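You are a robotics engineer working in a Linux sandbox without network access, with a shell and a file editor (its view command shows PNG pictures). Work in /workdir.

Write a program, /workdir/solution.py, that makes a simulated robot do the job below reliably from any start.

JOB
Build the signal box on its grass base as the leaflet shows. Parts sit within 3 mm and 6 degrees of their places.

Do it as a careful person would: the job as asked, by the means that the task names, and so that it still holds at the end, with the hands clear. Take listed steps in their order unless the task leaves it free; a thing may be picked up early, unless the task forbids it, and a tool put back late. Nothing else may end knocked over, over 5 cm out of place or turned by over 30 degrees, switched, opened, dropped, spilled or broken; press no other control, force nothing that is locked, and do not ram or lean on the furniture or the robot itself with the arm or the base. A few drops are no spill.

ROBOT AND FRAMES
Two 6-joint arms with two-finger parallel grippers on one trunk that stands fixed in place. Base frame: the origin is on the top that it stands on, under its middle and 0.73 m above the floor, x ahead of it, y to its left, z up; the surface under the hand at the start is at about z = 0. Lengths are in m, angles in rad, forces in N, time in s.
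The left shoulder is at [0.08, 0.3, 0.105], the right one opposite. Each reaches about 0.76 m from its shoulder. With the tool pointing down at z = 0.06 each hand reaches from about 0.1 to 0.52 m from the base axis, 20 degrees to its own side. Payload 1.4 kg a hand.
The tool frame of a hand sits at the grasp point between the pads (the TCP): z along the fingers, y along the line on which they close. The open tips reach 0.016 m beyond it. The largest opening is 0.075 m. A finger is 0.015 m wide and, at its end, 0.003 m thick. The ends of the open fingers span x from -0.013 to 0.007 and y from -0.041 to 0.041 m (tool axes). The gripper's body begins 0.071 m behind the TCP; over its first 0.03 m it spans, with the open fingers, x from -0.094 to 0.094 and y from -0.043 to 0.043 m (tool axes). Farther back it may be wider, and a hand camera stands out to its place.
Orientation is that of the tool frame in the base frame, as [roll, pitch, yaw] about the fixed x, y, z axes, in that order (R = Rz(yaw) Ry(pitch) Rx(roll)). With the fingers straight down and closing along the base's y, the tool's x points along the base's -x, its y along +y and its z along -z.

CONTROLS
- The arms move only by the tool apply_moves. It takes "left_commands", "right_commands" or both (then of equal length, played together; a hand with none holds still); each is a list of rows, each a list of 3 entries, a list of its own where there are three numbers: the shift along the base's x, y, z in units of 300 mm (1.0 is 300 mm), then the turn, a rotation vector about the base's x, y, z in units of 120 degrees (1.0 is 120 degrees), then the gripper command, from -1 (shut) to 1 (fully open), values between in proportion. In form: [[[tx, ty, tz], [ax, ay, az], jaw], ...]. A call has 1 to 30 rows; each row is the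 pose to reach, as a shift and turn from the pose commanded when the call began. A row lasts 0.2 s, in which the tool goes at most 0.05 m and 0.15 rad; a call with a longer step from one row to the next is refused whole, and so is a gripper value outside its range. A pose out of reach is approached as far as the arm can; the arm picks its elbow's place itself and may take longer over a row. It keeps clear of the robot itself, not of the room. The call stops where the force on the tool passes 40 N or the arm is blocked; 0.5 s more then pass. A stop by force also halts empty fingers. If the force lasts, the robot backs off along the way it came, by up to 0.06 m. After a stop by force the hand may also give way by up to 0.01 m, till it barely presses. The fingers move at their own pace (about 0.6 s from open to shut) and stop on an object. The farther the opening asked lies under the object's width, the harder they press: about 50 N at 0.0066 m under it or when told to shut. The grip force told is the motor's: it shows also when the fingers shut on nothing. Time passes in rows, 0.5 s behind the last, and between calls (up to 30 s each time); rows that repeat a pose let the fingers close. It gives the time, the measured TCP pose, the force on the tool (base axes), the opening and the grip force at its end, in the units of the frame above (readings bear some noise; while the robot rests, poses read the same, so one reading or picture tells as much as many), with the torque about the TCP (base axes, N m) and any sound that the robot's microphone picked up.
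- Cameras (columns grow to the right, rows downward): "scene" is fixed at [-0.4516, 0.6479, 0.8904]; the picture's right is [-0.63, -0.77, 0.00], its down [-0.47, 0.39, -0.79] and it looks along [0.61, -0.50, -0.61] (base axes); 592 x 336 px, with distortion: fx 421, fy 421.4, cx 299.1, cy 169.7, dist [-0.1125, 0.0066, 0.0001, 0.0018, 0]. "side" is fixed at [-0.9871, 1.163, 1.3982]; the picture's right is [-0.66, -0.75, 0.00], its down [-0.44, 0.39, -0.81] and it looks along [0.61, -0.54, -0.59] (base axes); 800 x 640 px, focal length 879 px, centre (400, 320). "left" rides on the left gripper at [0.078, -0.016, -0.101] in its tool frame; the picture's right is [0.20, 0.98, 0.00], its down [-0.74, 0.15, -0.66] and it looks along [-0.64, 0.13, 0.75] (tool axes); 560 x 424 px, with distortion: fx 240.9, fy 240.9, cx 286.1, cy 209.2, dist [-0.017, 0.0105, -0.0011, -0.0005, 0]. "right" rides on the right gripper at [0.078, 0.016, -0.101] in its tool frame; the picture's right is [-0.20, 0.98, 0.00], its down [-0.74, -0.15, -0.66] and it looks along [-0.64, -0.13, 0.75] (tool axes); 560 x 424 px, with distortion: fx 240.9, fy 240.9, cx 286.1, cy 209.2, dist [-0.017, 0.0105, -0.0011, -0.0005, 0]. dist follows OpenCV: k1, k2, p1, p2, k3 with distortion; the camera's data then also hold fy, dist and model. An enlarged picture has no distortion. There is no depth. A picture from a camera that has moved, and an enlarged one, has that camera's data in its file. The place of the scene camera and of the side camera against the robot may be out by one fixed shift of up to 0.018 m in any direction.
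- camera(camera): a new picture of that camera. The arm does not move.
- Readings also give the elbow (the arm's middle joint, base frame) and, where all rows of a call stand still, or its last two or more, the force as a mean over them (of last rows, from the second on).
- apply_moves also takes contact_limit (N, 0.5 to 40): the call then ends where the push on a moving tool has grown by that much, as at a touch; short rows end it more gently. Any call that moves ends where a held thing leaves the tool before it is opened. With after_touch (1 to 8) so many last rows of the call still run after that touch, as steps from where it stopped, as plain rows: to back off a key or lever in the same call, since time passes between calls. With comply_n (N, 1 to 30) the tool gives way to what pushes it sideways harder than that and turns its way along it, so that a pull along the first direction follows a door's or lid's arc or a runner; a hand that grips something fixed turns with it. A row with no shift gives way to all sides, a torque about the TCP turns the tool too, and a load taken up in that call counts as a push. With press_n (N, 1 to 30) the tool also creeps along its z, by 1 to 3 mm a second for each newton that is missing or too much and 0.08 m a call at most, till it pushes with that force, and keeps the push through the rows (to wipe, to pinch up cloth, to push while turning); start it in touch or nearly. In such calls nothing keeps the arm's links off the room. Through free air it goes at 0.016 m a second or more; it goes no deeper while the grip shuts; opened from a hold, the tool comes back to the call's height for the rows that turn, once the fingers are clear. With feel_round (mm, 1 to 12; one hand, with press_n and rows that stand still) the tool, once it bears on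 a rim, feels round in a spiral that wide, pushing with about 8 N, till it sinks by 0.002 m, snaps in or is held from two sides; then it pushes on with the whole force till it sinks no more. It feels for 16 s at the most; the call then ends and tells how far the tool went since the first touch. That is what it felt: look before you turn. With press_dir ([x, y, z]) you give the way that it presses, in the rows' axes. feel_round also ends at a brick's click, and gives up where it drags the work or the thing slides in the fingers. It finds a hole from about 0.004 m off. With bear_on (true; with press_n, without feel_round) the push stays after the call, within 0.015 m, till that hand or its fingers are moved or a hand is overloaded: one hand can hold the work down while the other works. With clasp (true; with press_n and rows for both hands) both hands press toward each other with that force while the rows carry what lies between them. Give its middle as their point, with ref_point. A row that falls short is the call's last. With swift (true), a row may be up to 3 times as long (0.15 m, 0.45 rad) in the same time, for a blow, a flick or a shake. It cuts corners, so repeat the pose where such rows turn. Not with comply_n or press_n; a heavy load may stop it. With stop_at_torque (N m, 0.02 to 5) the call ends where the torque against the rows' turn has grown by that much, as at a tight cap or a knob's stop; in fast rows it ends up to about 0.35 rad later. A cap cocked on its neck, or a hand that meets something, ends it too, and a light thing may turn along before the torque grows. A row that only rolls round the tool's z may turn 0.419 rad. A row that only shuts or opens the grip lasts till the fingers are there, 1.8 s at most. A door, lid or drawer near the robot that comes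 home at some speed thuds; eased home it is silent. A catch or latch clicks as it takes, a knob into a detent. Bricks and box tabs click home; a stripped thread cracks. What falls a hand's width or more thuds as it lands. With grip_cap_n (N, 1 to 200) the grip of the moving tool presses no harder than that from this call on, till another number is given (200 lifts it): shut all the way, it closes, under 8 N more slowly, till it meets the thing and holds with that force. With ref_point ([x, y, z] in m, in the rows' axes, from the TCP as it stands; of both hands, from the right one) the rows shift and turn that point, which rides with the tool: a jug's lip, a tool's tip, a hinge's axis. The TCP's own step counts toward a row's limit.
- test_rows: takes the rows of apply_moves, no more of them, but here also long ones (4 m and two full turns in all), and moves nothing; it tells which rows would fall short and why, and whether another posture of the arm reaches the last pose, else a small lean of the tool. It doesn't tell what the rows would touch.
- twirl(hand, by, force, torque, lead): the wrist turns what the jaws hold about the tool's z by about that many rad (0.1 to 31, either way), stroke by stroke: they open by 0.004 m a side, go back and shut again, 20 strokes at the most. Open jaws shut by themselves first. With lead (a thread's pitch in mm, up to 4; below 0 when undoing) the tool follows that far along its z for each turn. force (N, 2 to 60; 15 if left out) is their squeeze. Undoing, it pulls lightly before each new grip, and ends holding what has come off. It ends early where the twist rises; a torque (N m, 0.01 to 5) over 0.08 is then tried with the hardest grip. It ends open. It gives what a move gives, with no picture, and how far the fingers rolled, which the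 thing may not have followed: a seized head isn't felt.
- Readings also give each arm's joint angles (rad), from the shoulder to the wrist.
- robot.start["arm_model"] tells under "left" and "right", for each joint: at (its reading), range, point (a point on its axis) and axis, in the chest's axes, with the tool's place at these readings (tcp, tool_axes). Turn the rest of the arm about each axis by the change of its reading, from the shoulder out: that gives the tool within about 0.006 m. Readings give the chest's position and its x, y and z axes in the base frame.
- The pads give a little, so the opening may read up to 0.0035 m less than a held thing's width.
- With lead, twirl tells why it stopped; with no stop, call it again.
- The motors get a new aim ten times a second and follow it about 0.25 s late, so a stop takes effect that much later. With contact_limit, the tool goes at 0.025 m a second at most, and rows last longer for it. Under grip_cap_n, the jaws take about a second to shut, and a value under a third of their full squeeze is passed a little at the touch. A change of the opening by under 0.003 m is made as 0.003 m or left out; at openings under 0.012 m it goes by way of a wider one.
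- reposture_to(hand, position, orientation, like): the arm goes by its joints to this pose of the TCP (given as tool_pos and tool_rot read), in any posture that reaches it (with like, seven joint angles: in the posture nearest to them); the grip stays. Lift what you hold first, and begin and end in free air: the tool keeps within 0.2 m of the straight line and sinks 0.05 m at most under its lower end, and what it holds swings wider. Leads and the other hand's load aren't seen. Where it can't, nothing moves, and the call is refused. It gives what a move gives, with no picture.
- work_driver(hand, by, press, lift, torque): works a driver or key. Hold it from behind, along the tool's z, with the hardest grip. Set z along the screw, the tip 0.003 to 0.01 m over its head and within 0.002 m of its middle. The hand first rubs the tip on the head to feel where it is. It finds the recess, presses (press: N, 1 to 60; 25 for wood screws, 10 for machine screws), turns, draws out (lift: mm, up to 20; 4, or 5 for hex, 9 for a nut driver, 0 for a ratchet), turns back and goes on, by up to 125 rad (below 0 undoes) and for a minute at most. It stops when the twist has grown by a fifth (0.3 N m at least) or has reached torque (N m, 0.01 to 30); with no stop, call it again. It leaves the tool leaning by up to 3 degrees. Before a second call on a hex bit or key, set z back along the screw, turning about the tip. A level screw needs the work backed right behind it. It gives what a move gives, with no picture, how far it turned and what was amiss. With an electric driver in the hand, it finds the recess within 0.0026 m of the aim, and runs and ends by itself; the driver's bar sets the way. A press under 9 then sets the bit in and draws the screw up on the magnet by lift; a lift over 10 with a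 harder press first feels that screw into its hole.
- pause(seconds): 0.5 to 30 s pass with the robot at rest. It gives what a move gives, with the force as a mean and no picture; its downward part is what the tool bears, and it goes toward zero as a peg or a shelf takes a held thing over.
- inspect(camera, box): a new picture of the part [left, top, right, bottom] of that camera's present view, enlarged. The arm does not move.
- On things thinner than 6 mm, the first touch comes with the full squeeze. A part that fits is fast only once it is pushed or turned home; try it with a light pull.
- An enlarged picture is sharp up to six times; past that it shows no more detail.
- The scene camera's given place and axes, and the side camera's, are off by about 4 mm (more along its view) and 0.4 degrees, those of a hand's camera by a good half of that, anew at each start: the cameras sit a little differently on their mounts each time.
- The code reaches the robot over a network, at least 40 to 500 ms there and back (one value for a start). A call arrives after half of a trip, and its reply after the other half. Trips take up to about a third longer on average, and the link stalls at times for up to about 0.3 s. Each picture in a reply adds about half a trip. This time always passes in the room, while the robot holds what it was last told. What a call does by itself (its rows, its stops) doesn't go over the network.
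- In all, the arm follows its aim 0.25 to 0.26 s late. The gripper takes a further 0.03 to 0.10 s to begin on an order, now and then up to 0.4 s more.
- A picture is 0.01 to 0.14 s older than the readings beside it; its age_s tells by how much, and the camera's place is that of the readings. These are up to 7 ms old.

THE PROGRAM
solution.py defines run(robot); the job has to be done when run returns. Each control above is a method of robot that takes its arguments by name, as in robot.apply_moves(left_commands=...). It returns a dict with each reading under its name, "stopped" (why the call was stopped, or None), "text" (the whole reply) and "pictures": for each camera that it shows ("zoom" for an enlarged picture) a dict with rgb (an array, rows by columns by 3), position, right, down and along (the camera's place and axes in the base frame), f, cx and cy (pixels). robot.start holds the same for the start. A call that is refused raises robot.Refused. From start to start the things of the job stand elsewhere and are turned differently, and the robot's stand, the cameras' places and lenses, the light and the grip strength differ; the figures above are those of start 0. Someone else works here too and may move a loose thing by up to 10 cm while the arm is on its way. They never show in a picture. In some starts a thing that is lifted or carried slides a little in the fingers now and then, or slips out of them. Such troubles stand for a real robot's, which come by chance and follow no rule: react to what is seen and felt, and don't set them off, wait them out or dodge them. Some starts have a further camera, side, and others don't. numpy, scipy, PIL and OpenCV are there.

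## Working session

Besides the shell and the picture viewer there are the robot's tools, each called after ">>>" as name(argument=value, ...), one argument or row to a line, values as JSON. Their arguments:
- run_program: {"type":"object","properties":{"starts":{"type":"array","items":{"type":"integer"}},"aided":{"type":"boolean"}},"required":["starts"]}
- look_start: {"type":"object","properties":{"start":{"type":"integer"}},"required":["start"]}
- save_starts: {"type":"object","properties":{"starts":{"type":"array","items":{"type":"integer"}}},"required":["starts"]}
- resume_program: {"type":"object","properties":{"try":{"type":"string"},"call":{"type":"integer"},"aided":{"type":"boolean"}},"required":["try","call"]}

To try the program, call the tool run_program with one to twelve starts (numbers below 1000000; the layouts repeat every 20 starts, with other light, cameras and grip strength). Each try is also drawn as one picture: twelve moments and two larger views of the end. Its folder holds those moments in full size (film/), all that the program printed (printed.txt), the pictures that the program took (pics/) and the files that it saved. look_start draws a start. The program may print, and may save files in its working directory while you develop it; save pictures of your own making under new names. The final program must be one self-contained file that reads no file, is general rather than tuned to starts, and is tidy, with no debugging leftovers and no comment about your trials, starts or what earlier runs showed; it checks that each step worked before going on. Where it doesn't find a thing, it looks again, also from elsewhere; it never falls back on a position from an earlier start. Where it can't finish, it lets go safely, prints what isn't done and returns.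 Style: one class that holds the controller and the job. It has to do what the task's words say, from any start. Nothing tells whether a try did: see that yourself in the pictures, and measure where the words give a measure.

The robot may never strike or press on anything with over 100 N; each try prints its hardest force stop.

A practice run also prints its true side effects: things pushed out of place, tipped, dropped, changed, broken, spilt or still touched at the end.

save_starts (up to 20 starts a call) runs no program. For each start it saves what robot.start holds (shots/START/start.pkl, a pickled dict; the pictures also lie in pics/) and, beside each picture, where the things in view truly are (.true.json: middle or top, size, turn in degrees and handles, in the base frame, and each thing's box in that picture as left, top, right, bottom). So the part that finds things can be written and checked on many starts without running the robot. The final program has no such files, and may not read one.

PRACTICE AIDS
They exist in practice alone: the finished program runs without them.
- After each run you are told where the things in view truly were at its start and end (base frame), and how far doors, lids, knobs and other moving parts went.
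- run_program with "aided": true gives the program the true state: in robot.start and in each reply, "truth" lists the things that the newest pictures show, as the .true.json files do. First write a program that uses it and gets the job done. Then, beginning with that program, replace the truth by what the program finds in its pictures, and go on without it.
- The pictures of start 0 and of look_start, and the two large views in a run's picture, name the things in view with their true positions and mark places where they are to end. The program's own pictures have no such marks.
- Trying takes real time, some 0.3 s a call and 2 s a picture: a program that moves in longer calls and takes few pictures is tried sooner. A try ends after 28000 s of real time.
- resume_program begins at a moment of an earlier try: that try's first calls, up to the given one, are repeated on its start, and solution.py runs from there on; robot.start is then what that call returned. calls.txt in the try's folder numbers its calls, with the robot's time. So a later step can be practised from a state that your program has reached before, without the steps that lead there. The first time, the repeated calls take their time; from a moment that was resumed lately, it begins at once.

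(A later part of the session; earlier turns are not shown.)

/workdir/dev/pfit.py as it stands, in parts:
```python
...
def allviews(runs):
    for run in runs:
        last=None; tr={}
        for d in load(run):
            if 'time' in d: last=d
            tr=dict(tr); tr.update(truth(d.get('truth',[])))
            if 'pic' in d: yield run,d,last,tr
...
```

```bash
cd /workdir; cat dev/geo.py dev/parts.py
```

```text
import numpy as np, cv2
from scipy.spatial import ConvexHull
from kin import *
PAINTS=['other','wood','grass','green','brick','red','stone','cream','slate','black','brown','clay','glass','yellow','blue','hand']
PI={n:i for i,n in enumerate(PAINTS)}
def solid(points,paint,top=None,smooth=False):
    P=np.array(points,float)/1000; hull=ConvexHull(P)
    eq=hull.equations; planes=[]; idx=[]
    for e in eq:
        for k,p in enumerate(planes):
            if p[:3]@e[:3]>1-1e-7: idx.append(k); break
        else: idx.append(len(planes)); planes.append(e)
    planes=np.array(planes); edges=[]
    for i,tri in enumerate(hull.simplices):
        for k,j in enumerate(hull.neighbors[i]):
            if j>i and idx[i]!=idx[j]:
                a,b=sorted(np.delete(tri,k)); edges.append((a,b,idx[i],idx[j]))
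    paints=np.where(planes[:,2]>0.5,PI[top or paint],PI[paint])
    return dict(P=P,planes=planes,paints=paints,edges=sorted(edges),smooth=smooth)
def box(x0,x1,y0,y1,z0,z1,paint,top=None):
    return solid([(x,y,z) for x in(x0,x1) for y in(y0,y1) for z in(z0,z1)],paint,top)
def lathe(x,y,prof,paint,top=None,n=20):
    a=np.arange(n)*2*np.pi/n
    return solid([(x+r*np.cos(t),y+r*np.sin(t),z) for r,z in prof for t in a],paint,top,True)
def kerb(x,y,a,b,w,z0,z1,paint):
    return [box(x-a-w,x+a+w,y+s*b,y+s*(b+w),z0,z1,paint) for s in(1,-1)]+[box(x+s*a,x+s*(a+w),y-b,y+b,z0,z1,paint) for s in(1,-1)]
def ring(x,y,r0,r1,z0,z1,paint,n=16):
    a=np.arange(n+1)*2*np.pi/n
    return [solid([(x+r*np.cos(t),y+r*np.sin(t),z) for r in(r0,r1) for z in(z0,z1) for t in a[i:i+2]],paint) for i in range(n)]
def model(solids,step=0.0015):
    n=max(len(s['planes']) for s in solids)
    planes=np.zeros((len(solids),n,4)); planes[:,:,3]=-1; paints=np.zeros((len(solids),n),int)
    X=[];D=[];N=[];S=[];ref=[];corners=[]
    for k,s in enumerate(solids):
        planes[k,:len(s['planes'])]=s['planes']; paints[k,:len(s['planes'])]=s['paints']
        lo,hi=s['P'].min(0),s['P'].max(0); corners.append([(x,y,z) for x in(lo[0],hi[0]) for y in(lo[1],hi[1]) for z in(lo[2],hi[2])])
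        for a,b,f,g in s['edges']:
            d=s['P'][b]-s['P'][a]; L=np.linalg.norm(d)
            if L<0.0008: continue
            m=max(1,int(L/step)); nf,ng=s['planes'][f,:3],s['planes'][g,:3]
            for t in (np.arange(m)+0.5)/m:
                X.append(s['P'][a]+t*d); D.append(d/L); N.append((nf,ng)); S.append(s['smooth'] and nf@ng>0.9); ref.append((k,a,b,t))
    return dict(planes=planes,paints=paints,corners=np.array(corners),X=np.array(X),D=np.array(D),N=np.array(N),S=np.array(S),ref=ref,solids=solids)
def apply(T,X): return X@T[:3,:3].T+T[:3,3]
def cast(items,rays):
    """items: (model, pose in camera frame); rays (n,2) normalised. -> depth, item, paint, normal"""
    n=len(rays); depth=np.full(n,np.inf); who=np.full(n,-1); paint=np.zeros(n,int); normal=np.zeros((n,3)); d3=np.c_[rays,np.ones(n)]
    for k,(m,T) in enumerate(items):
        C=apply(T,m['corners']); z=C[...,2]
        if z.max()<0.005: continue
        uv=C[...,:2]/np.maximum(z,0.002)[...,None]; lo,hi=uv.min(1),uv.max(1)
        sel=np.nonzero(((rays>lo.min(0))&(rays<hi.max(0))).all(1))[0]
        u,v=rays[sel,:1],rays[sel,1:]
        r,s=np.nonzero((u>lo[:,0])&(u<hi[:,0])&(v>lo[:,1])&(v<hi[:,1]))
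        if not len(r): continue
        r=sel[r]; nc=m['planes'][...,:3]@T[:3,:3].T; off=m['planes'][...,3]-nc@T[:3,3]
        den=np.einsum('ipk,ik->ip',nc[s],d3[r]); den[np.abs(den)<1e-12]=1e-12
        t=-off[s]/den; enter=np.where(den<0,t,0); f=enter.argmax(1); t0=enter.max(1)
        ok=(t0<np.where(den>0,t,np.inf).min(1))&(t0>0.003)&(t0<depth[r])
        o=np.nonzero(ok)[0]; o=o[np.argsort(-t0[o])]; r,s,f=r[o],s[o],f[o]
        depth[r]=t0[o]; who[r]=k; paint[r]=m['paints'][s,f]; normal[r]=nc[s,f]
    return depth,who,paint,normal
def view(p):
    U,_,V=np.linalg.svd(np.c_[p['right'],p['down'],p['along']]); im=p['rgb']; f=p['f']; c=np.array([p['cx'],p['cy']])-0.5
    if p.get('dist') is not None:
        K=np.array([[f,0,c[0]],[0,p.get('fy',f),c[1]],[0,0,1]]); K2=K.copy(); K2[1,1]=f
        mx,my=cv2.initUndistortRectifyMap(K,np.array(p['dist'],float),None,K2,im.shape[1::-1],cv2.CV_32FC1)
        im=cv2.remap(im,mx,my,cv2.INTER_CUBIC,borderMode=cv2.BORDER_REPLICATE)
    return dict(T=pose(U@V,p['position']),f=f,c=c,rgb=im,img=im.astype('f4'))
def lookup(img,uv):
    sh=uv.shape[:-1]; uv=uv.reshape(sh[0],-1,2).astype('f4')
    return cv2.remap(img,uv,None,cv2.INTER_LINEAR,borderMode=cv2.BORDER_REPLICATE).reshape(sh+img.shape[2:])
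TAPS=np.array([-6,-3.2,-1.3,1.3,3.2,6])
def edges(v,items,k,gap=4):
    m,T=items[k]; X=apply(T,m['X']); facing=np.einsum('ijk,ik->ij',m['N']@T[:3,:3].T,X)<0
    uv=X[:,:2]/np.maximum(X[:,2:],1e-3); px=uv*v['f']+v['c']; H,W=v['rgb'].shape[:2]
    i=np.nonzero(np.where(m['S'],facing[:,0]!=facing[:,1],facing.any(1))&(X[:,2]>0.02)&(px>4).all(1)&(px<[W-5,H-5]).all(1))[0]
    D=m['D'][i]@T[:3,:3].T; t=D[:,:2]-uv[i]*D[:,2:]; L=np.linalg.norm(t,axis=1); i,t=i[L>0.15],(t/np.maximum(L,1e-9)[:,None])[L>0.15]
    if not len(i): return None
    vis=cast(items,uv[i])[0]>X[i,2]-0.0004; i,t=i[vis],t[vis]
    if not len(i): return None
    n=np.c_[-t[:,1],t[:,0]]
    depth,who,paint,normal=cast(items,(uv[i,None]+n[:,None]*TAPS[:,None]/v['f']).reshape(-1,2))
    who=who.reshape(-1,6); paint=paint.reshape(-1,6); normal=normal.reshape(-1,6,3)
    ok=((paint[:,2]!=paint[:,3])|((normal[:,2]*normal[:,3]).sum(1)<0.8))&((who[:,2]==k)|(who[:,3]==k))&~(paint==PI['hand']).any(1)
    i,t,n,paint=i[ok],t[ok],n[ok],paint[ok]
    if not len(i): return None
    along=np.round((px[i]*t).sum(1)/gap); across=np.round((px[i]*n).sum(1)/1.5); ang=np.round(np.arctan2(t[:,1],t[:,0])*3)
    _,u=np.unique(np.c_[along,across,ang],axis=0,return_index=True)
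    return dict(i=i[u],X=m['X'][i[u]],px=px[i[u]],n=n[u],t=t[u],paint=paint[u])
def overlay(v,items,ks=None,sc=1,gap=3):
    im=cv2.resize(v['rgb'],None,fx=sc,fy=sc,interpolation=cv2.INTER_CUBIC)
    for k in (range(len(items)) if ks is None else ks):
        e=edges(v,items,k,gap)
        if e is None: continue
        for p in ((e['px']+0.5)*sc-0.5).round().astype(int): im[p[1],p[0]]=(0,255,255) if k%2==0 else (255,0,255)
    return im
from geo import *
G=dict(bz=16,cx=60,cy=36,px0=52.5,px1=62,py0=28.5,py1=38,lip=3.5,slot_o=60,slot_i=54,lipw=2.5,lipz=69,kx=77,ky=-5,ka=12,kb=44,kw=3,kz=20,rx=-80,ry=-20,r0=10.5,r1=13.5,rz=20,
 fz0=5,fz1=8,fz2=12,fa=57,fb=33,dx=15,dy0=9,dy1=23,dx0=-15,lx=-10,ly=-16,la=29,lb=8,lw=3,lz=15,sx=38,sy=15,s0=8.5,s1=11.5,sz=15,
 oz0=4,oz1=6,oz2=26,ox=42,vx=16,vy=6,qx=33,qa=8,qw=3,qz=33,qz0=26,
 st=4,sy1=19,sz1=62,sz0=22,sh=6.2,sl=19,
 ct=4,cb=15,cr=40,dy_0=12,dy_1=32, lh=11,lv=25,lvw=1.8, stz=19,stz2=22,str=5.5,stp=2.2, chz=28,cp0=4.6,cp1=3.8, br=9.5,h0=5,h1=7)
def build(n,g=G):
    class O: pass
    o=O(); o.__dict__.update(g); g=o
    if n=='base':
        s=[box(-102,102,-66,66,0,g.bz,'brown','grass'),box(-g.cx,g.cx,-g.cy,g.cy,g.bz-1,g.bz+0.1,'stone')]
        for a in(1,-1):
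            for b in(1,-1):
                s.append(box(a*g.px0,a*g.px1,b*g.py0,b*g.py1,g.bz,70,'brick','red'))
                for w0,w1 in((g.slot_o,g.px1),(g.slot_i-g.lipw,g.slot_i)):
                    s.append(box(a*w0,a*w1,b*(g.py0-g.lip),b*g.py0,g.bz,g.lipz,'brick','red'))
                    s.append(box(a*(g.px0-g.lip),a*g.px0,b*(w0-24),b*(w1-24),g.bz,g.lipz,'brick','red'))
        return s+kerb(g.kx,g.ky,g.ka,g.kb,g.kw,g.bz,g.kz,'stone')+ring(g.rx,g.ry,g.r0,g.r1,g.bz,g.rz,'stone')
    if n=='floor':
        return [box(-53,53,-29,29,0,g.fz0,'wood'),box(-62,62,-38,38,g.fz0,g.fz1,'wood'),box(-g.fa,g.fa,-g.fb,g.fb,g.fz1,g.fz2,'wood'),box(g.dx0,g.dx,g.dy0,g.dy1,g.fz2,33,'brown')]+kerb(g.lx,g.ly,g.la,g.lb,g.lw,g.fz2,g.lz,'slate')+ring(g.sx,g.sy,g.s0,g.s1,g.fz2,g.sz,'slate')
    if n=='roof':
        return [box(-57,57,-33,33,0,g.oz0,'cream'),box(-68,68,-44,44,g.oz0,g.oz1,'cream'),solid([(x,y,g.oz1) for x in(-68,68) for y in(-44,44)]+[(g.ox,0,g.oz2),(-g.ox,0,g.oz2)],'slate'),box(-g.vx,g.vx,-g.vy,g.vy,20,40,'cream')]+kerb(g.qx,0,g.qa,g.qa,g.qw,18,g.qz,'slate')
    if n=='stairs':
        s=[solid([(x,y,z) for x in(11-g.st,11) for y,z in((-43,0),(43,0),(43,78),(g.sy1,78),(-43,g.sz0))],'brick','stone')]
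        return s+[box(-11,11-g.st,-43+(g.sl+43)*i/9,43 if i==9 else -43+(g.sl+43)*(i+1)/9,0,g.sh+(g.sz1-g.sh)*i/9,'brick','stone') for i in range(10)]
    if n=='cabin':
        t=g.ct; s=kerb(0,0,62-t,38-t,t,0,g.cb,'cream')+kerb(0,0,62-t,38-t,t,g.cr,44,'cream')
        s+=[box(a*(62-t-.2),a*62.2,b*(38-t-.2),b*38.2,0,44.1,'green') for a in(1,-1) for b in(1,-1)]
        s+=[box(x-1,x+1,b*(38-t+.5),b*37.5,g.cb,g.cr,'green') for b in(1,-1) for x in np.linspace(-60,60,7)[1:-1]]
        s+=[box(a*(62-t+.5),a*61.5,y-1,y+1,g.cb,g.cr,'green') for a in(1,-1) for y in(-12,12)]
        return s+[box(62-t-.3,62.3,g.dy_0,g.dy_1,2,g.cr,'green')]
    if n in('window','long','door','short'):
        a=51.5 if n in('window','long') else 27.5; s=[box(-a,a,-2.5,2.5,0,54,'brick','red')]
        if n=='window':
            for x in(-27,0,27): s+=[box(x-8,x+8,-2.7,2.7,18,42,'cream'),box(x-6.5,x+6.5,-2.8,2.8,19.5,39.5,'black')]
        if n=='door': s+=[box(-11,11,-2.7,2.7,0,41,'cream'),box(-9.5,9.5,-2.8,2.8,0,39,'green')]
        return s
    if n=='levers':
        return [box(-28,28,-7,7,0,g.lh,'black')]+[box(8*i-24-g.lvw,8*i-24+g.lvw,-g.lvw,g.lvw,g.lh,g.lv,c) for i,c in enumerate(['yellow','red','blue','cream','blue','red','yellow'])]
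    if n=='stove': return [lathe(0,0,[(7.5,0),(7.5,g.stz),(g.str,g.stz2)],'black'),lathe(0,0,[(g.stp,g.stz2),(g.stp,33)],'black',n=12)]
    if n=='chimney': return [box(-7,7,-7,7,0,g.chz,'brick','red'),lathe(0,0,[(g.cp0,g.chz),(g.cp1,38)],'clay',n=12)]
    if n=='butt': return [lathe(0,0,[(g.br,0),(g.br,26)],'brown')]+[lathe(0,0,[(g.br+.1,a),(g.br+.1,b)],'black') for a,b in((g.h0,g.h1),(26-g.h1,26-g.h0))]
    if n in('wboard','rboard'): return [box(-125,125,-155,155,0,8,'wood'),box(-125,125,148,155,8,26,'wood')]
NAMES={'signal box base':'base','brick staircase':'stairs','window wall':'window','long plain wall':'long','door wall':'door','short plain wall':'short','cabin floor':'floor','lever frame':'levers','iron stove':'stove','glazed cabin':'cabin','slate roof':'roof','brick chimney':'chimney','water butt':'butt','signal box roof board':'rboard','signal box wall board':'wboard'}
def true_pose(t):
    R=rodr([0,0,np.radians(t['yaw'])])@rodr([0,np.radians(t['tilt']),0])
    return pose(R,np.array(t['centre'])-R[:,2]*t['size'][2]/2)
def truth(ts): return {NAMES[t['name']]:true_pose(t) for t in ts if t['name'] in NAMES}
```

```bash
cd /workdir; cat dev/rect.py dev/pfit.py dev/e5.py; cat lst.txt | head -80
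```

```text
from parts import *
import pickle,sys
def load(run): return pickle.load(open(f'../runs/{run}/log.pkl','rb'))['log']
def twist(T,d):
    return pose(rodr(d[3:])@T[:3,:3],T[:3,3]+d[:3])
def gfit(v,m,T,sig=(.01,.01,.002,.002,.002,.03),Rs=(40,25,12,6,3,3),extra=[]):
    """plain gradient fit; T object in camera frame; prior in object axes"""
    T0=T.copy(); g=cv2.GaussianBlur(v['img'],(0,0),0.7); rng=np.random.default_rng(0)
    for R in Rs:
        e=edges(v,[(m,T)]+extra,0)
        if e is None: return T,None
        ks=np.arange(-R-1,R+1.1,.5)
        pr=sum(lookup(g,e['px'][:,None]+e['n'][:,None]*ks[:,None]+e['t'][:,None]*a) for a in(-1.5,0,1.5))/3
        gr=np.linalg.norm(pr[:,4:]-pr[:,:-4],axis=2); ks=ks[2:-2]
        Xo=e['X']; X=apply(T,Xo); n=e['n']; a=np.c_[n,-(n*X[:,:2]).sum(1)/X[:,2]]*v['f']/X[:,2:]; a=a@T[:3,:3]
        Jm=np.c_[a,np.cross(Xo,a)]
        if R>8:
            vol=cv2.GaussianBlur(np.minimum(gr,60),(0,0),sigmaX=R/8,sigmaY=0.01); vol-=vol.mean(1,keepdims=True)
            C=np.linalg.inv(Jm.T@Jm/len(Jm)/(R/3)**2+np.diag(1/np.array(sig)**2)); Lc=np.linalg.cholesky(C); d=np.zeros(6)
            for sc in(1,.5,.25,.12,.06):
                H=d+sc*rng.normal(size=(3000,6))@Lc.T; H[0]=d
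                k=np.clip(((H@Jm.T+R)*2).round().astype(int),0,len(ks)-1); d=H[vol[np.arange(len(Jm)),k].sum(1).argmax()]
        else:
            k=(gr*np.exp(-.5*(ks/R*1.5)**2))[:,1:-1].argmax(1)+1; i=np.arange(len(k)); A,B,Cc=gr[i,k-1],gr[i,k],gr[i,k+1]
            r=ks[k]+np.clip(.25*(A-Cc)/np.minimum(A-2*B+Cc,-1e-6),-.5,.5); w0=np.minimum(B/40,1)**2*(B>=np.maximum(A,Cc)); d=np.zeros(6)
            D=inv(T0)@T; dv=np.r_[D[:3,3],rvec(D[:3,:3])]; P=np.diag(1/np.array(sig)**2)
            for it in range(6):
                w=w0/(1+((r-Jm@d)/max(.7,R/4))**2)**2*0.3
                d=np.linalg.solve(Jm.T@(w[:,None]*Jm)+P,Jm.T@(w*r)-P@dv)
            e.update(r=r-Jm@d,w=w0,J=Jm,a=a)
        T=T@pose(rodr(d[3:]),d[:3])
    return T,e
def rectify(v,T,o,ax,ay,w,h,sc,grid=5):
    a=(np.arange(int(w*sc))+.5)/sc-w/2; b=h/2-(np.arange(int(h*sc))+.5)/sc
    o=np.array(o,float); X=apply(T,(o+a[None,:,None]*np.eye(3)[ax]+b[:,None,None]*np.eye(3)[ay])/1000)
    im=lookup(v['rgb'],X[...,:2]/X[...,2:]*v['f']+v['c']).copy()
    for t in range(-200,200,grid):
        u=int((t-o[ax]+w/2)*sc); cv2.line(im,(u,0),(u,6),(0,0,255)); cv2.putText(im,str(t),(u-8,16),0,.35,(0,0,255)) if t%(2*grid)==0 else 0
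        uu=int((h/2-t+o[ay])*sc); cv2.line(im,(0,uu),(6,uu),(0,0,255)); cv2.putText(im,str(t),(8,uu+3),0,.35,(0,0,255)) if t%(2*grid)==0 else 0
        for t2 in range(-200,200,grid):
            y=int((h/2-t2+o[ay])*sc)
            if 0<=y<im.shape[0] and 0<=u<im.shape[1]: im[y,u]=(0,255,255)
    return im
def zooms(runs=('005_start8','005_start7','005_start16','005_start3')):
    for run in runs:
        for d in load(run):
            if d.get('name') in NAMES:
                n=NAMES[d['name']]; tr=truth(d['truth'])
                if n in tr: yield run,n,view(d['pic']),tr
if __name__=='__main__':
    M={n:model(build(n)) for n in NAMES.values()}; out={}
    for run,n,v,tr in zooms(('005_start8','005_start16')):
        if n not in('base','floor','roof','stairs'): continue
        T,e=gfit(v,M[n],inv(v['T'])@tr[n],Rs=(70,40,25,12,6,3,3))
        out.setdefault(n,[]).append(overlay(v,[(M[n],T)])[:640,:800])
    cv2.imwrite('../pics/a.png',np.vstack([np.hstack([out['base'][0],out['floor'][0]]),np.hstack([out['roof'][1],out['stairs'][1]])])[...,::-1])
from rect import *
import json,os
def allviews(runs):
    for run in runs:
        last=None; tr={}
        for d in load(run):
            if 'time' in d: last=d
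            tr=dict(tr); tr.update(truth(d.get('truth',[])))
            if 'pic' in d: yield run,d,last,tr
def sample_pos(solids,ref):
    return np.array([solids[k]['P'][a]*(1-t)+solids[k]['P'][b]*t for k,a,b,t in ref])
def pfit(n,data,g,Rs=(6,6,4,3,2)):
    for R in Rs:
        m=model(build(n,g)); X0=m['X']; dX={}
        for k in g:
            g2=dict(g); g2[k]+=0.01; d=(sample_pos(build(n,g2),m['ref'])-X0)/0.01
            if np.abs(d).max()>1e-9: dX[k]=d
        keys=list(dX); A=np.eye(len(keys))*0.5; b=np.zeros(len(keys)); rs=[]
        for D in data:
            D['T'],e=gfit(D['v'],m,D['T'],sig=D['sig'],Rs=(R,),extra=D['extra'])
            if e is None: continue
            w=e['w']/(1+(e['r']/max(.7,R/3))**2)**2; Jp=np.array([(dX[k][e['i']]*e['a']).sum(1) for k in keys]).T; Jx=e['J']
            D['q']=np.mean((np.abs(e['r'])<1.5)*(e['w']>0.1))
            Hxx=Jx.T@(w[:,None]*Jx)+np.diag(1/np.array(D['sig'])**2); Hxp=Jx.T@(w[:,None]*Jp)
            A+=Jp.T@(w[:,None]*Jp)-Hxp.T@np.linalg.solve(Hxx,Hxp); b+=Jp.T@(w*e['r'])-Hxp.T@np.linalg.solve(Hxx,Jx.T@(w*e['r']))
        for k,x in zip(keys,np.linalg.solve(A,b)): g[k]+=1.3*x
    print(n,len(data),'q %.2f'%np.mean([D['q'] for D in data]),' '.join('%s=%.1f'%(k,g[k]) for k in keys))
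def run(robot):
    s=B(robot); rng=np.random.default_rng(int(robot.start['pictures']['scene']['rgb'].sum()))
    s.line('right',s.tool('right',[0.36,-0.3,0.2],tilt=25)); s.joint('right',s.tool('right',[0.3,-0.42,0.22],tilt=25))
    p=s.read('left')[:3,3].copy(); p[2]=0.2; p[0]=min(p[0],0.36); s.line('left',s.tool('left',p,tilt=25))
    T={t['name']:t for t in robot.start['truth']}
    for h,names in (('left',['signal box base','door wall','window wall','cabin floor','lever frame','iron stove']),('right',['signal box base','glazed cabin','brick staircase','slate roof','brick chimney','water butt'])):
        sg=1 if h=='left' else -1
        for y in (0.15,0.4):
            s.joint(h,s.tool(h,[0.27,sg*y,0.24],tilt=25)); s.cam(h); s.log[-1]['name']='survey'
            T.update({t['name']:t for t in s.last['truth']})
        for n in names:
            if n not in T: continue
            k=0;tries=0
            while k<2 and tries<400:
                tries+=1; bc=np.array(T[n]['centre'])
                R=s.tool(h,bc,yaw=rng.uniform(-115,115),tilt=rng.uniform(-5,45),side=rng.uniform(-35,35))[:3,:3]
                d=R@np.array([-0.33,0,0.94]); dist=rng.uniform(0.17,0.25); pc=bc-d*dist
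                Tt=pose(R,pc-R@[0.078,0,-0.101])
                if Tt[2,3]<0.125 or pc[2]<0.15 or Tt[0,3]>0.43 or (Tt@[-0.1,0,-0.2,1])[0]>0.52 or (Tt@[-0.1,0,-0.07,1])[2]<0.12 or s.arm[h].margin(s.arm[h].ik(Tt))<0.05: continue
                k+=1; s.joint(h,Tt); p=s.cam(h); s.log[-1]['name']='wide'
                T.update({t['name']:t for t in s.last['truth']})
                s.zoom_at(h,p,T[n]['centre'],float(np.clip(424/(241*(np.linalg.norm(T[n]['size'])/dist+0.2)),1.5,4))); s.log[-1]['name']=n
        s.joint(h,s.tool(h,[0.25,sg*0.42,0.22],tilt=25))
    s.save()
-- 0 [0.3997, 0.2963, 0.1301] [0.3993, -0.2973, 0.1305] {'scene': ((336, 592), [-0.45, 0.65, 0.89], 421.0), 'right': ((424, 560), [0.32, -0.28, 0.23], 240.9), 'left': ((424, 560), [0.32, 0.28, 0.23], 240.9), 'side': ((640, 800), [-0.99, 1.16, 1.4], 879.2)}
   brick chimney            [0.428, -0.366, 0.027] [0.014, 0.014, 0.038] 160.0 0 [0.008, 0.046] 
   brick staircase          [0.407, -0.414, 0.047] [0.022, 0.086, 0.078] -88.0 0 [0.008, 0.086] 
   cabin floor              [0.262, 0.277, 0.025] [0.124, 0.076, 0.033] -87.0 0 [0.008, 0.041] 
   door wall                [0.414, 0.193, 0.035] [0.055, 0.005, 0.054] 0.0 0 [0.008, 0.062] 
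   glazed cabin             [0.399, -0.263, 0.03] [0.124, 0.076, 0.044] -26.0 0 [0.008, 0.052] 
   iron stove               [0.327, 0.345, 0.025] [0.015, 0.015, 0.033] -27.0 0 [0.008, 0.041] 
   lever frame              [0.312, 0.157, 0.023] [0.056, 0.014, 0.03] -96.0 0 [0.008, 0.038] 
   long plain wall          [0.442, 0.287, 0.035] [0.103, 0.005, 0.054] -90.0 0 [0.008, 0.062] 
   short plain wall         [0.414, 0.143, 0.035] [0.055, 0.005, 0.054] 0.0 0 [0.008, 0.062] 
   signal box base          [0.298, -0.044, 0.035] [0.204, 0.132, 0.07] -161.0 0 [0.0, 0.07] 
   signal box leaflet       [0.628, -0.07, 0.133] [0.42, 0.193, 0.265] -89.0 0 [0.0, 0.265] 
   signal box roof board    [0.333, -0.328, 0.013] [0.25, 0.31, 0.026] -88.0 0 [0.0, 0.026] 
   signal box wall board    [0.334, 0.235, 0.013] [0.25, 0.31, 0.026] -90.0 0 [0.0, 0.026] 
   slate roof               [0.242, -0.288, 0.028] [0.136, 0.088, 0.04] -171.0 0 [0.008, 0.048] 
   water butt               [0.271, -0.443, 0.021] [0.019, 0.019, 0.026] 151.0 0 [0.008, 0.034] 
   window wall              [0.389, 0.287, 0.035] [0.103, 0.005, 0.054] -90.0 0 [0.008, 0.062] 
-- 1 [0.1789, 0.529, 0.1336] [0.3993, -0.2961, 0.1332] {'scene': ((336, 592), [0.56, 0.79, 0.72], 375.2), 'right': ((424, 560), [0.32, -0.28, 0.23], 240.9), 'left': ((424, 560), [0.1, 0.51, 0.23], 240.9), 'side': ((640, 800), [-0.02, 0.02, 1.07], 693.4)}
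   brick chimney            [0.45, -0.269, 0.019] [0.014, 0.014, 0.038] 180.0 0 [0.0, 0.038] 
   brick staircase          [0.354, -0.253, 0.047] [0.022, 0.086, 0.078] -90.0 0 [0.008, 0.086] 
   cabin floor              [0.212, 0.427, 0.025] [0.124, 0.076, 0.033] -87.0 0 [0.008, 0.041] 
   door wall                [0.364, 0.343, 0.035] [0.055, 0.005, 0.054] 0.0 0 [0.008, 0.062] 
   glazed cabin             [0.346, -0.106, 0.03] [0.124, 0.076, 0.044] 141.0 0 [0.008, 0.052] 
   green plug               [0.214, 0.854, 0.007] [0.014, 0.014, 0.046] -90.0 90 [0.0, 0.014] 
   lever frame              [0.262, 0.307, 0.023] [0.056, 0.014, 0.03] -96.0 0 [0.008, 0.038] 
   long plain wall          [0.392, 0.437, 0.035] [0.103, 0.005, 0.054] -90.0 0 [0.008, 0.062] 
   short plain wall         [0.364, 0.293, 0.035] [0.055, 0.005, 0.054] 0.0 0 [0.008, 0.062] 
   signal box base          [0.282, 0.075, 0.035] [0.204, 0.132, 0.07] -5.0 0 [0.0, 0.07] 
   signal box roof board    [0.284, -0.165, 0.013] [0.25, 0.31, 0.026] -90.0 0 [0.0, 0.026] 
   signal box wall board    [0.284, 0.385, 0.013] [0.25, 0.31, 0.026] -90.0 0 [0.0, 0.026] 
   slate roof               [0.202, -0.089, 0.028] [0.136, 0.088, 0.04] 90.0 0 [0.008, 0.048] 
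   water butt               [0.138, -0.195, 0.021] [0.019, 0.019, 0.026] 64.0 0 [0.008, 0.034] 
   window wall              [0.339, 0.437, 0.035] [0.103, 0.005, 0.054] -90.0 0 [0.008, 0.062] 
   yellow plug              [0.298, 0.848, 0.007] [0.014, 0.014, 0.046] -90.0 90 [0.0, 0.014] 
-- 2 [0.3993, 0.2966, 0.13] [0.3992, -0.2976, 0.1309] {'scene': ((336, 592), [0.09, 0.58, 0.77], 346.4), 'right': ((424, 560), [0.32, -0.28, 0.23], 240.9), 'left': ((424, 560), [0.32, 0.28, 0.23], 240.9), 'side': ((640, 800), [-0.59, 1.06, 1.01], 879.2)}
   brick chimney            [0.435, -0.325, 0.027] [0.014, 0.014, 0.038] -118.0 0 [0.008, 0.046] 
   brick staircase          [0.407, -0.415, 0.047] [0.022, 0.086, 0.078] -90.0 0 [0.008, 0.086] 
   cabin floor              [0.262, 0.277, 0.025] [0.124, 0.076, 0.033] -87.0 0 [0.008, 0.041] 
   door wall                [0.414, 0.193, 0.035] [0.055, 0.005, 0.054] 0.0 0 [0.008, 0.062] 
   glazed cabin             [0.415, -0.246, 0.03] [0.124, 0.076, 0.044] 167.0 0 [0.008, 0.052] 
   lever frame              [0.312, 0.157, 0.023] [0.056, 0.014, 0.03] -96.0 0 [0.008, 0.038] 
   long plain wall          [0.442, 0.287, 0.035] [0.103, 0.005, 0.054] -90.0 0 [0.008, 0.062] 
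   short plain wall         [0.414, 0.143, 0.035] [0.055, 0.005, 0.054] 0.0 0 [0.008, 0.062] 
   signal box base          [0.341, -0.046, 0.035] [0.204, 0.132, 0.07] -158.0 0 [0.0, 0.07] 
   signal box leaflet       [0.618, -0.015, 0.133] [0.42, 0.193, 0.265] -90.0 0 [0.0, 0.265] 
   signal box roof board    [0.337, -0.327, 0.013] [0.25, 0.31, 0.026] -90.0 0 [0.0, 0.026] 
   signal box wall board    [0.334, 0.235, 0.013] [0.25, 0.31, 0.026] -90.0 0 [0.0, 0.026] 
   slate roof               [0.251, -0.262, 0.028] [0.136, 0.088, 0.04] 16.0 0 [0.008, 0.048] 
   water butt               [0.195, -0.391, 0.021] [0.019, 0.019, 0.026] 115.0 0 [0.008, 0.034] 
   window wall              [0.389, 0.287, 0.035] [0.103, 0.005, 0.054] -90.0 0 [0.008, 0.062] 
   yellow plug              [0.348, 0.698, 0.007] [0.014, 0.014, 0.046] -90.0 90 [0.0, 0.014] 
-- 3 [0.399, 0.2963, 0.1196] [0.4, -0.2967, 0.1306] {'scene': ((336, 592), [-0.15, 0.8, 0.96], 421.0), 'right': ((424, 560), [0.32, -0.28, 0.23], 240.9), 'left': ((424, 560), [0.32, 0.28, 0.22], 240.9), 'side': ((640, 800), [-0.13, -0.51, 0.84], 683.7)}
   brick chimney            [0.405, -0.206, 0.007] [0.014, 0.014, 0.038] -99.0 90 [0.0, 0.014] 
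   brick staircase          [0.362, -0.448, 0.047] [0.022, 0.086, 0.078] -102.0 0 [0.008, 0.086] 
   cabin floor              [0.262, 0.277, 0.025] [0.124, 0.076, 0.033] -87.0 0 [0.008, 0.041] 
   door wall                [0.414, 0.193, 0.035] [0.055, 0.005, 0.054] 0.0 0 [0.008, 0.062] 
   glazed cabin             [0.41, -0.357, 0.03] [0.124, 0.076, 0.044] -99.0 0 [0.008, 0.052] 
   iron stove               [0.155, 0.136, 0.017] [0.015, 0.015, 0.033] 164.0 0 [0.0, 0.033] 
   lever frame              [0.312, 0.157, 0.023] [0.056, 0.014, 0.03] -96.0 0 [0.008, 0.038] 
   long plain wall          [0.442, 0.287, 0.035] [0.103, 0.005, 0.054] -90.0 0 [0.008, 0.062] 
   short plain wall         [0.414, 0.143, 0.035] [0.055, 0.005, 0.054] 0.0 0 [0.008, 0.062] 
   signal box base          [0.258, -0.019, 0.035] [0.204, 0.132, 0.07] 1.0 0 [0.0, 0.07] 
   signal box leaflet       [0.628, -0.048, 0.133] [0.42, 0.193, 0.265] -91.0 0 [0.0, 0.265] 
   signal box roof board    [0.312, -0.347, 0.013] [0.25, 0.31, 0.026] -102.0 0 [0.0, 0.026] 
   signal box wall board    [0.334, 0.235, 0.013] [0.25, 0.31, 0.026] -90.0 0 [0.0, 0.026] 
   slate roof               [0.278, -0.291, 0.028] [0.136, 0.088, 0.04] -126.0 0 [0.008, 0.048] 
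   water butt               [0.173, -0.443, 0.021] [0.019, 0.019, 0.026] -117.0 0 [0.008, 0.034] 
   window wall              [0.389, 0.287, 0.035] [0.103, 0.005, 0.054] -90.0 0 [0.008, 0.062] 
-- 4 [0.3997, 0.2964, 0.1301] [0.3996, -0.2965, 0.1306] {'scene': ((336, 592), [-0.03, 0.65, 0.62], 360.7), 'right': ((424, 560), [0.32, -0.28, 0.23], 240.9), 'left': ((424, 560), [0.32, 0.28, 0.23], 240.9), 'side': ((640, 800), [-1.05, 1.24, 1.24], 879.2)}
   brick chimney            [0.398, -0.24, 0.027] [0.014, 0.014, 0.038] -142.0 0 [0.008, 0.046] 
   brick staircase          [0.375, -0.43, 0.047] [0.022, 0.086, 0.078] -100.0 0 [0.008, 0.086] 
   cabin floor              [0.262, 0.277, 0.025] [0.124, 0.076, 0.033] -87.0 0 [0.008, 0.041] 
   door wall                [0.414, 0.193, 0.035] [0.055, 0.005, 0.054] 0.0 0 [0.008, 0.062] 
   glazed cabin             [0.394, -0.343, 0.03] [0.124, 0.076, 0.044] -161.0 0 [0.008, 0.052] 
   lever frame              [0.312, 0.157, 0.023] [0.056, 0.014, 0.03] -96.0 0 [0.008, 0.038] 
   long plain wall          [0.442, 0.287, 0.035] [0.103, 0.005, 0.054] -90.0 0 [0.008, 0.062] 
   short plain wall         [0.414, 0.143, 0.035] [0.055, 0.005, 0.054] 0.0 0 [0.008, 0.062] 
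   signal box base          [0.287, -0.056, 0.035] [0.204, 0.132, 0.07] 10.0 0 [0.0, 0.07] 
   signal box leaflet       [0.622, -0.043, 0.133] [0.42, 0.193, 0.265] -90.0 0 [0.0, 0.265] 
   signal box roof board    [0.321, -0.331, 0.013] [0.25, 0.31, 0.026] -100.0 0 [0.0, 0.026] 
```

View /workdir/start0/pics/000_side.png

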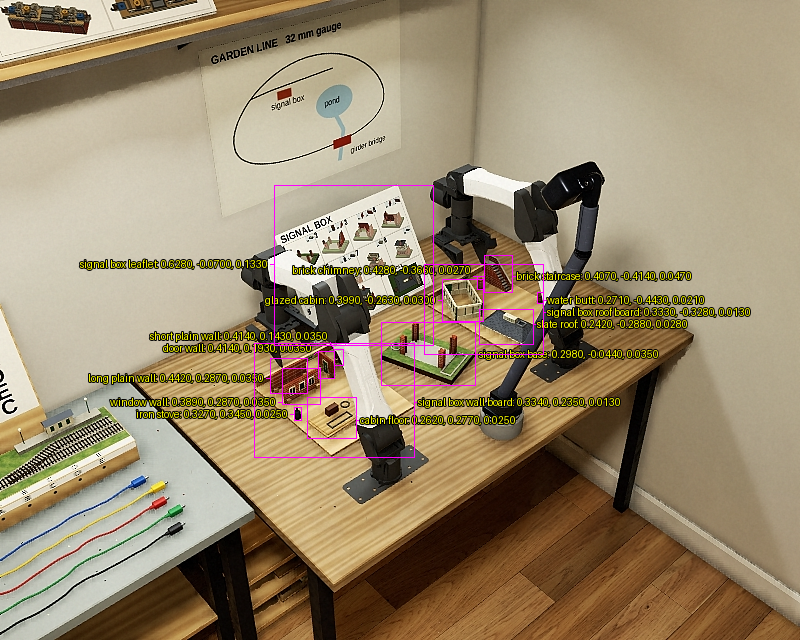

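```bash
cd /workdir; ls pics; ls runs/002_start1/pics runs/003_start1/pics runs/008_start100/pics | head -120
```

```text
a.png
b.png
m_basebo.png
m_boardro.png
m_boardwa.png
m_cabingl.png
m_floorca.png
m_roofsl.png
m_small.png
m_staircasebr.png
m_walldo.png
m_wallwi.png
scene0.png
scene1.png
runs/002_start1/pics:
000_left.json
000_left.png
000_right.json
000_right.png
000_scene.json
000_scene.png
000_side.json
000_side.png

runs/003_start1/pics:
000_left.json
000_left.png
000_right.json
000_right.png
000_scene.json
000_scene.png
000_side.json
000_side.png
001_zoom.json
001_zoom.png
002_zoom.json
002_zoom.png
003_zoom.json
003_zoom.png
004_zoom.json
004_zoom.png
005_zoom.json
005_zoom.png
006_zoom.json
006_zoom.png
007_zoom.json
007_zoom.png
008_zoom.json
008_zoom.png

runs/008_start100/pics:
000_left.json
000_left.png
000_right.json
000_right.png
000_scene.json
000_scene.png
000_side.json
000_side.png
006_left.json
006_left.png
009_left.json
009_left.png
013_left.json
013_left.png
014_zoom.json
014_zoom.png
017_left.json
017_left.png
018_zoom.json
018_zoom.png
022_left.json
022_left.png
023_zoom.json
023_zoom.png
027_left.json
027_left.png
028_zoom.json
028_zoom.png
032_left.json
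032_left.png
033_zoom.json
033_zoom.png
037_left.json
037_left.png
038_zoom.json
038_zoom.png
042_left.json
042_left.png
043_zoom.json
043_zoom.png
046_left.json
046_left.png
047_zoom.json
047_zoom.png
051_left.json
051_left.png
052_zoom.json
052_zoom.png
055_left.json
055_left.png
056_zoom.json
056_zoom.png
060_left.json
060_left.png
061_zoom.json
061_zoom.png
064_left.json
064_left.png
065_zoom.json
065_zoom.png
069_right.json
069_right.png
072_right.json
072_right.png
076_right.json
076_right.png
077_zoom.json
077_zoom.png
079_right.json
079_right.png
080_zoom.json
080_zoom.png
084_right.json
084_right.png
085_zoom.json
085_zoom.png
087_right.json
087_right.png
088_zoom.json
088_zoom.png
091_right.json
091_right.png
092_zoom.json
```

```bash
cd /workdir/dev; cat > t4.py <<'E'
from pfit import *
ims=[]
for run,d,last,tr in allviews(['008_start100']):
    if d.get('name') in NAMES: ims.append(d['pic']['rgb'])
print(len(ims),[i.shape for i in ims][:3])
ims=[cv2.resize(i,(560,420)) for i in ims]
sel=[0,2,4,6,8,10,14,16,18,20,22,1]
cv2.imwrite('../pics/a.png',np.vstack([np.hstack([ims[k] for k in sel[i:i+3]]) for i in(0,3,6)])[...,::-1])
E
python t4.py
```

```text
24 [(420, 560, 3), (420, 560, 3), (420, 560, 3)]
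```

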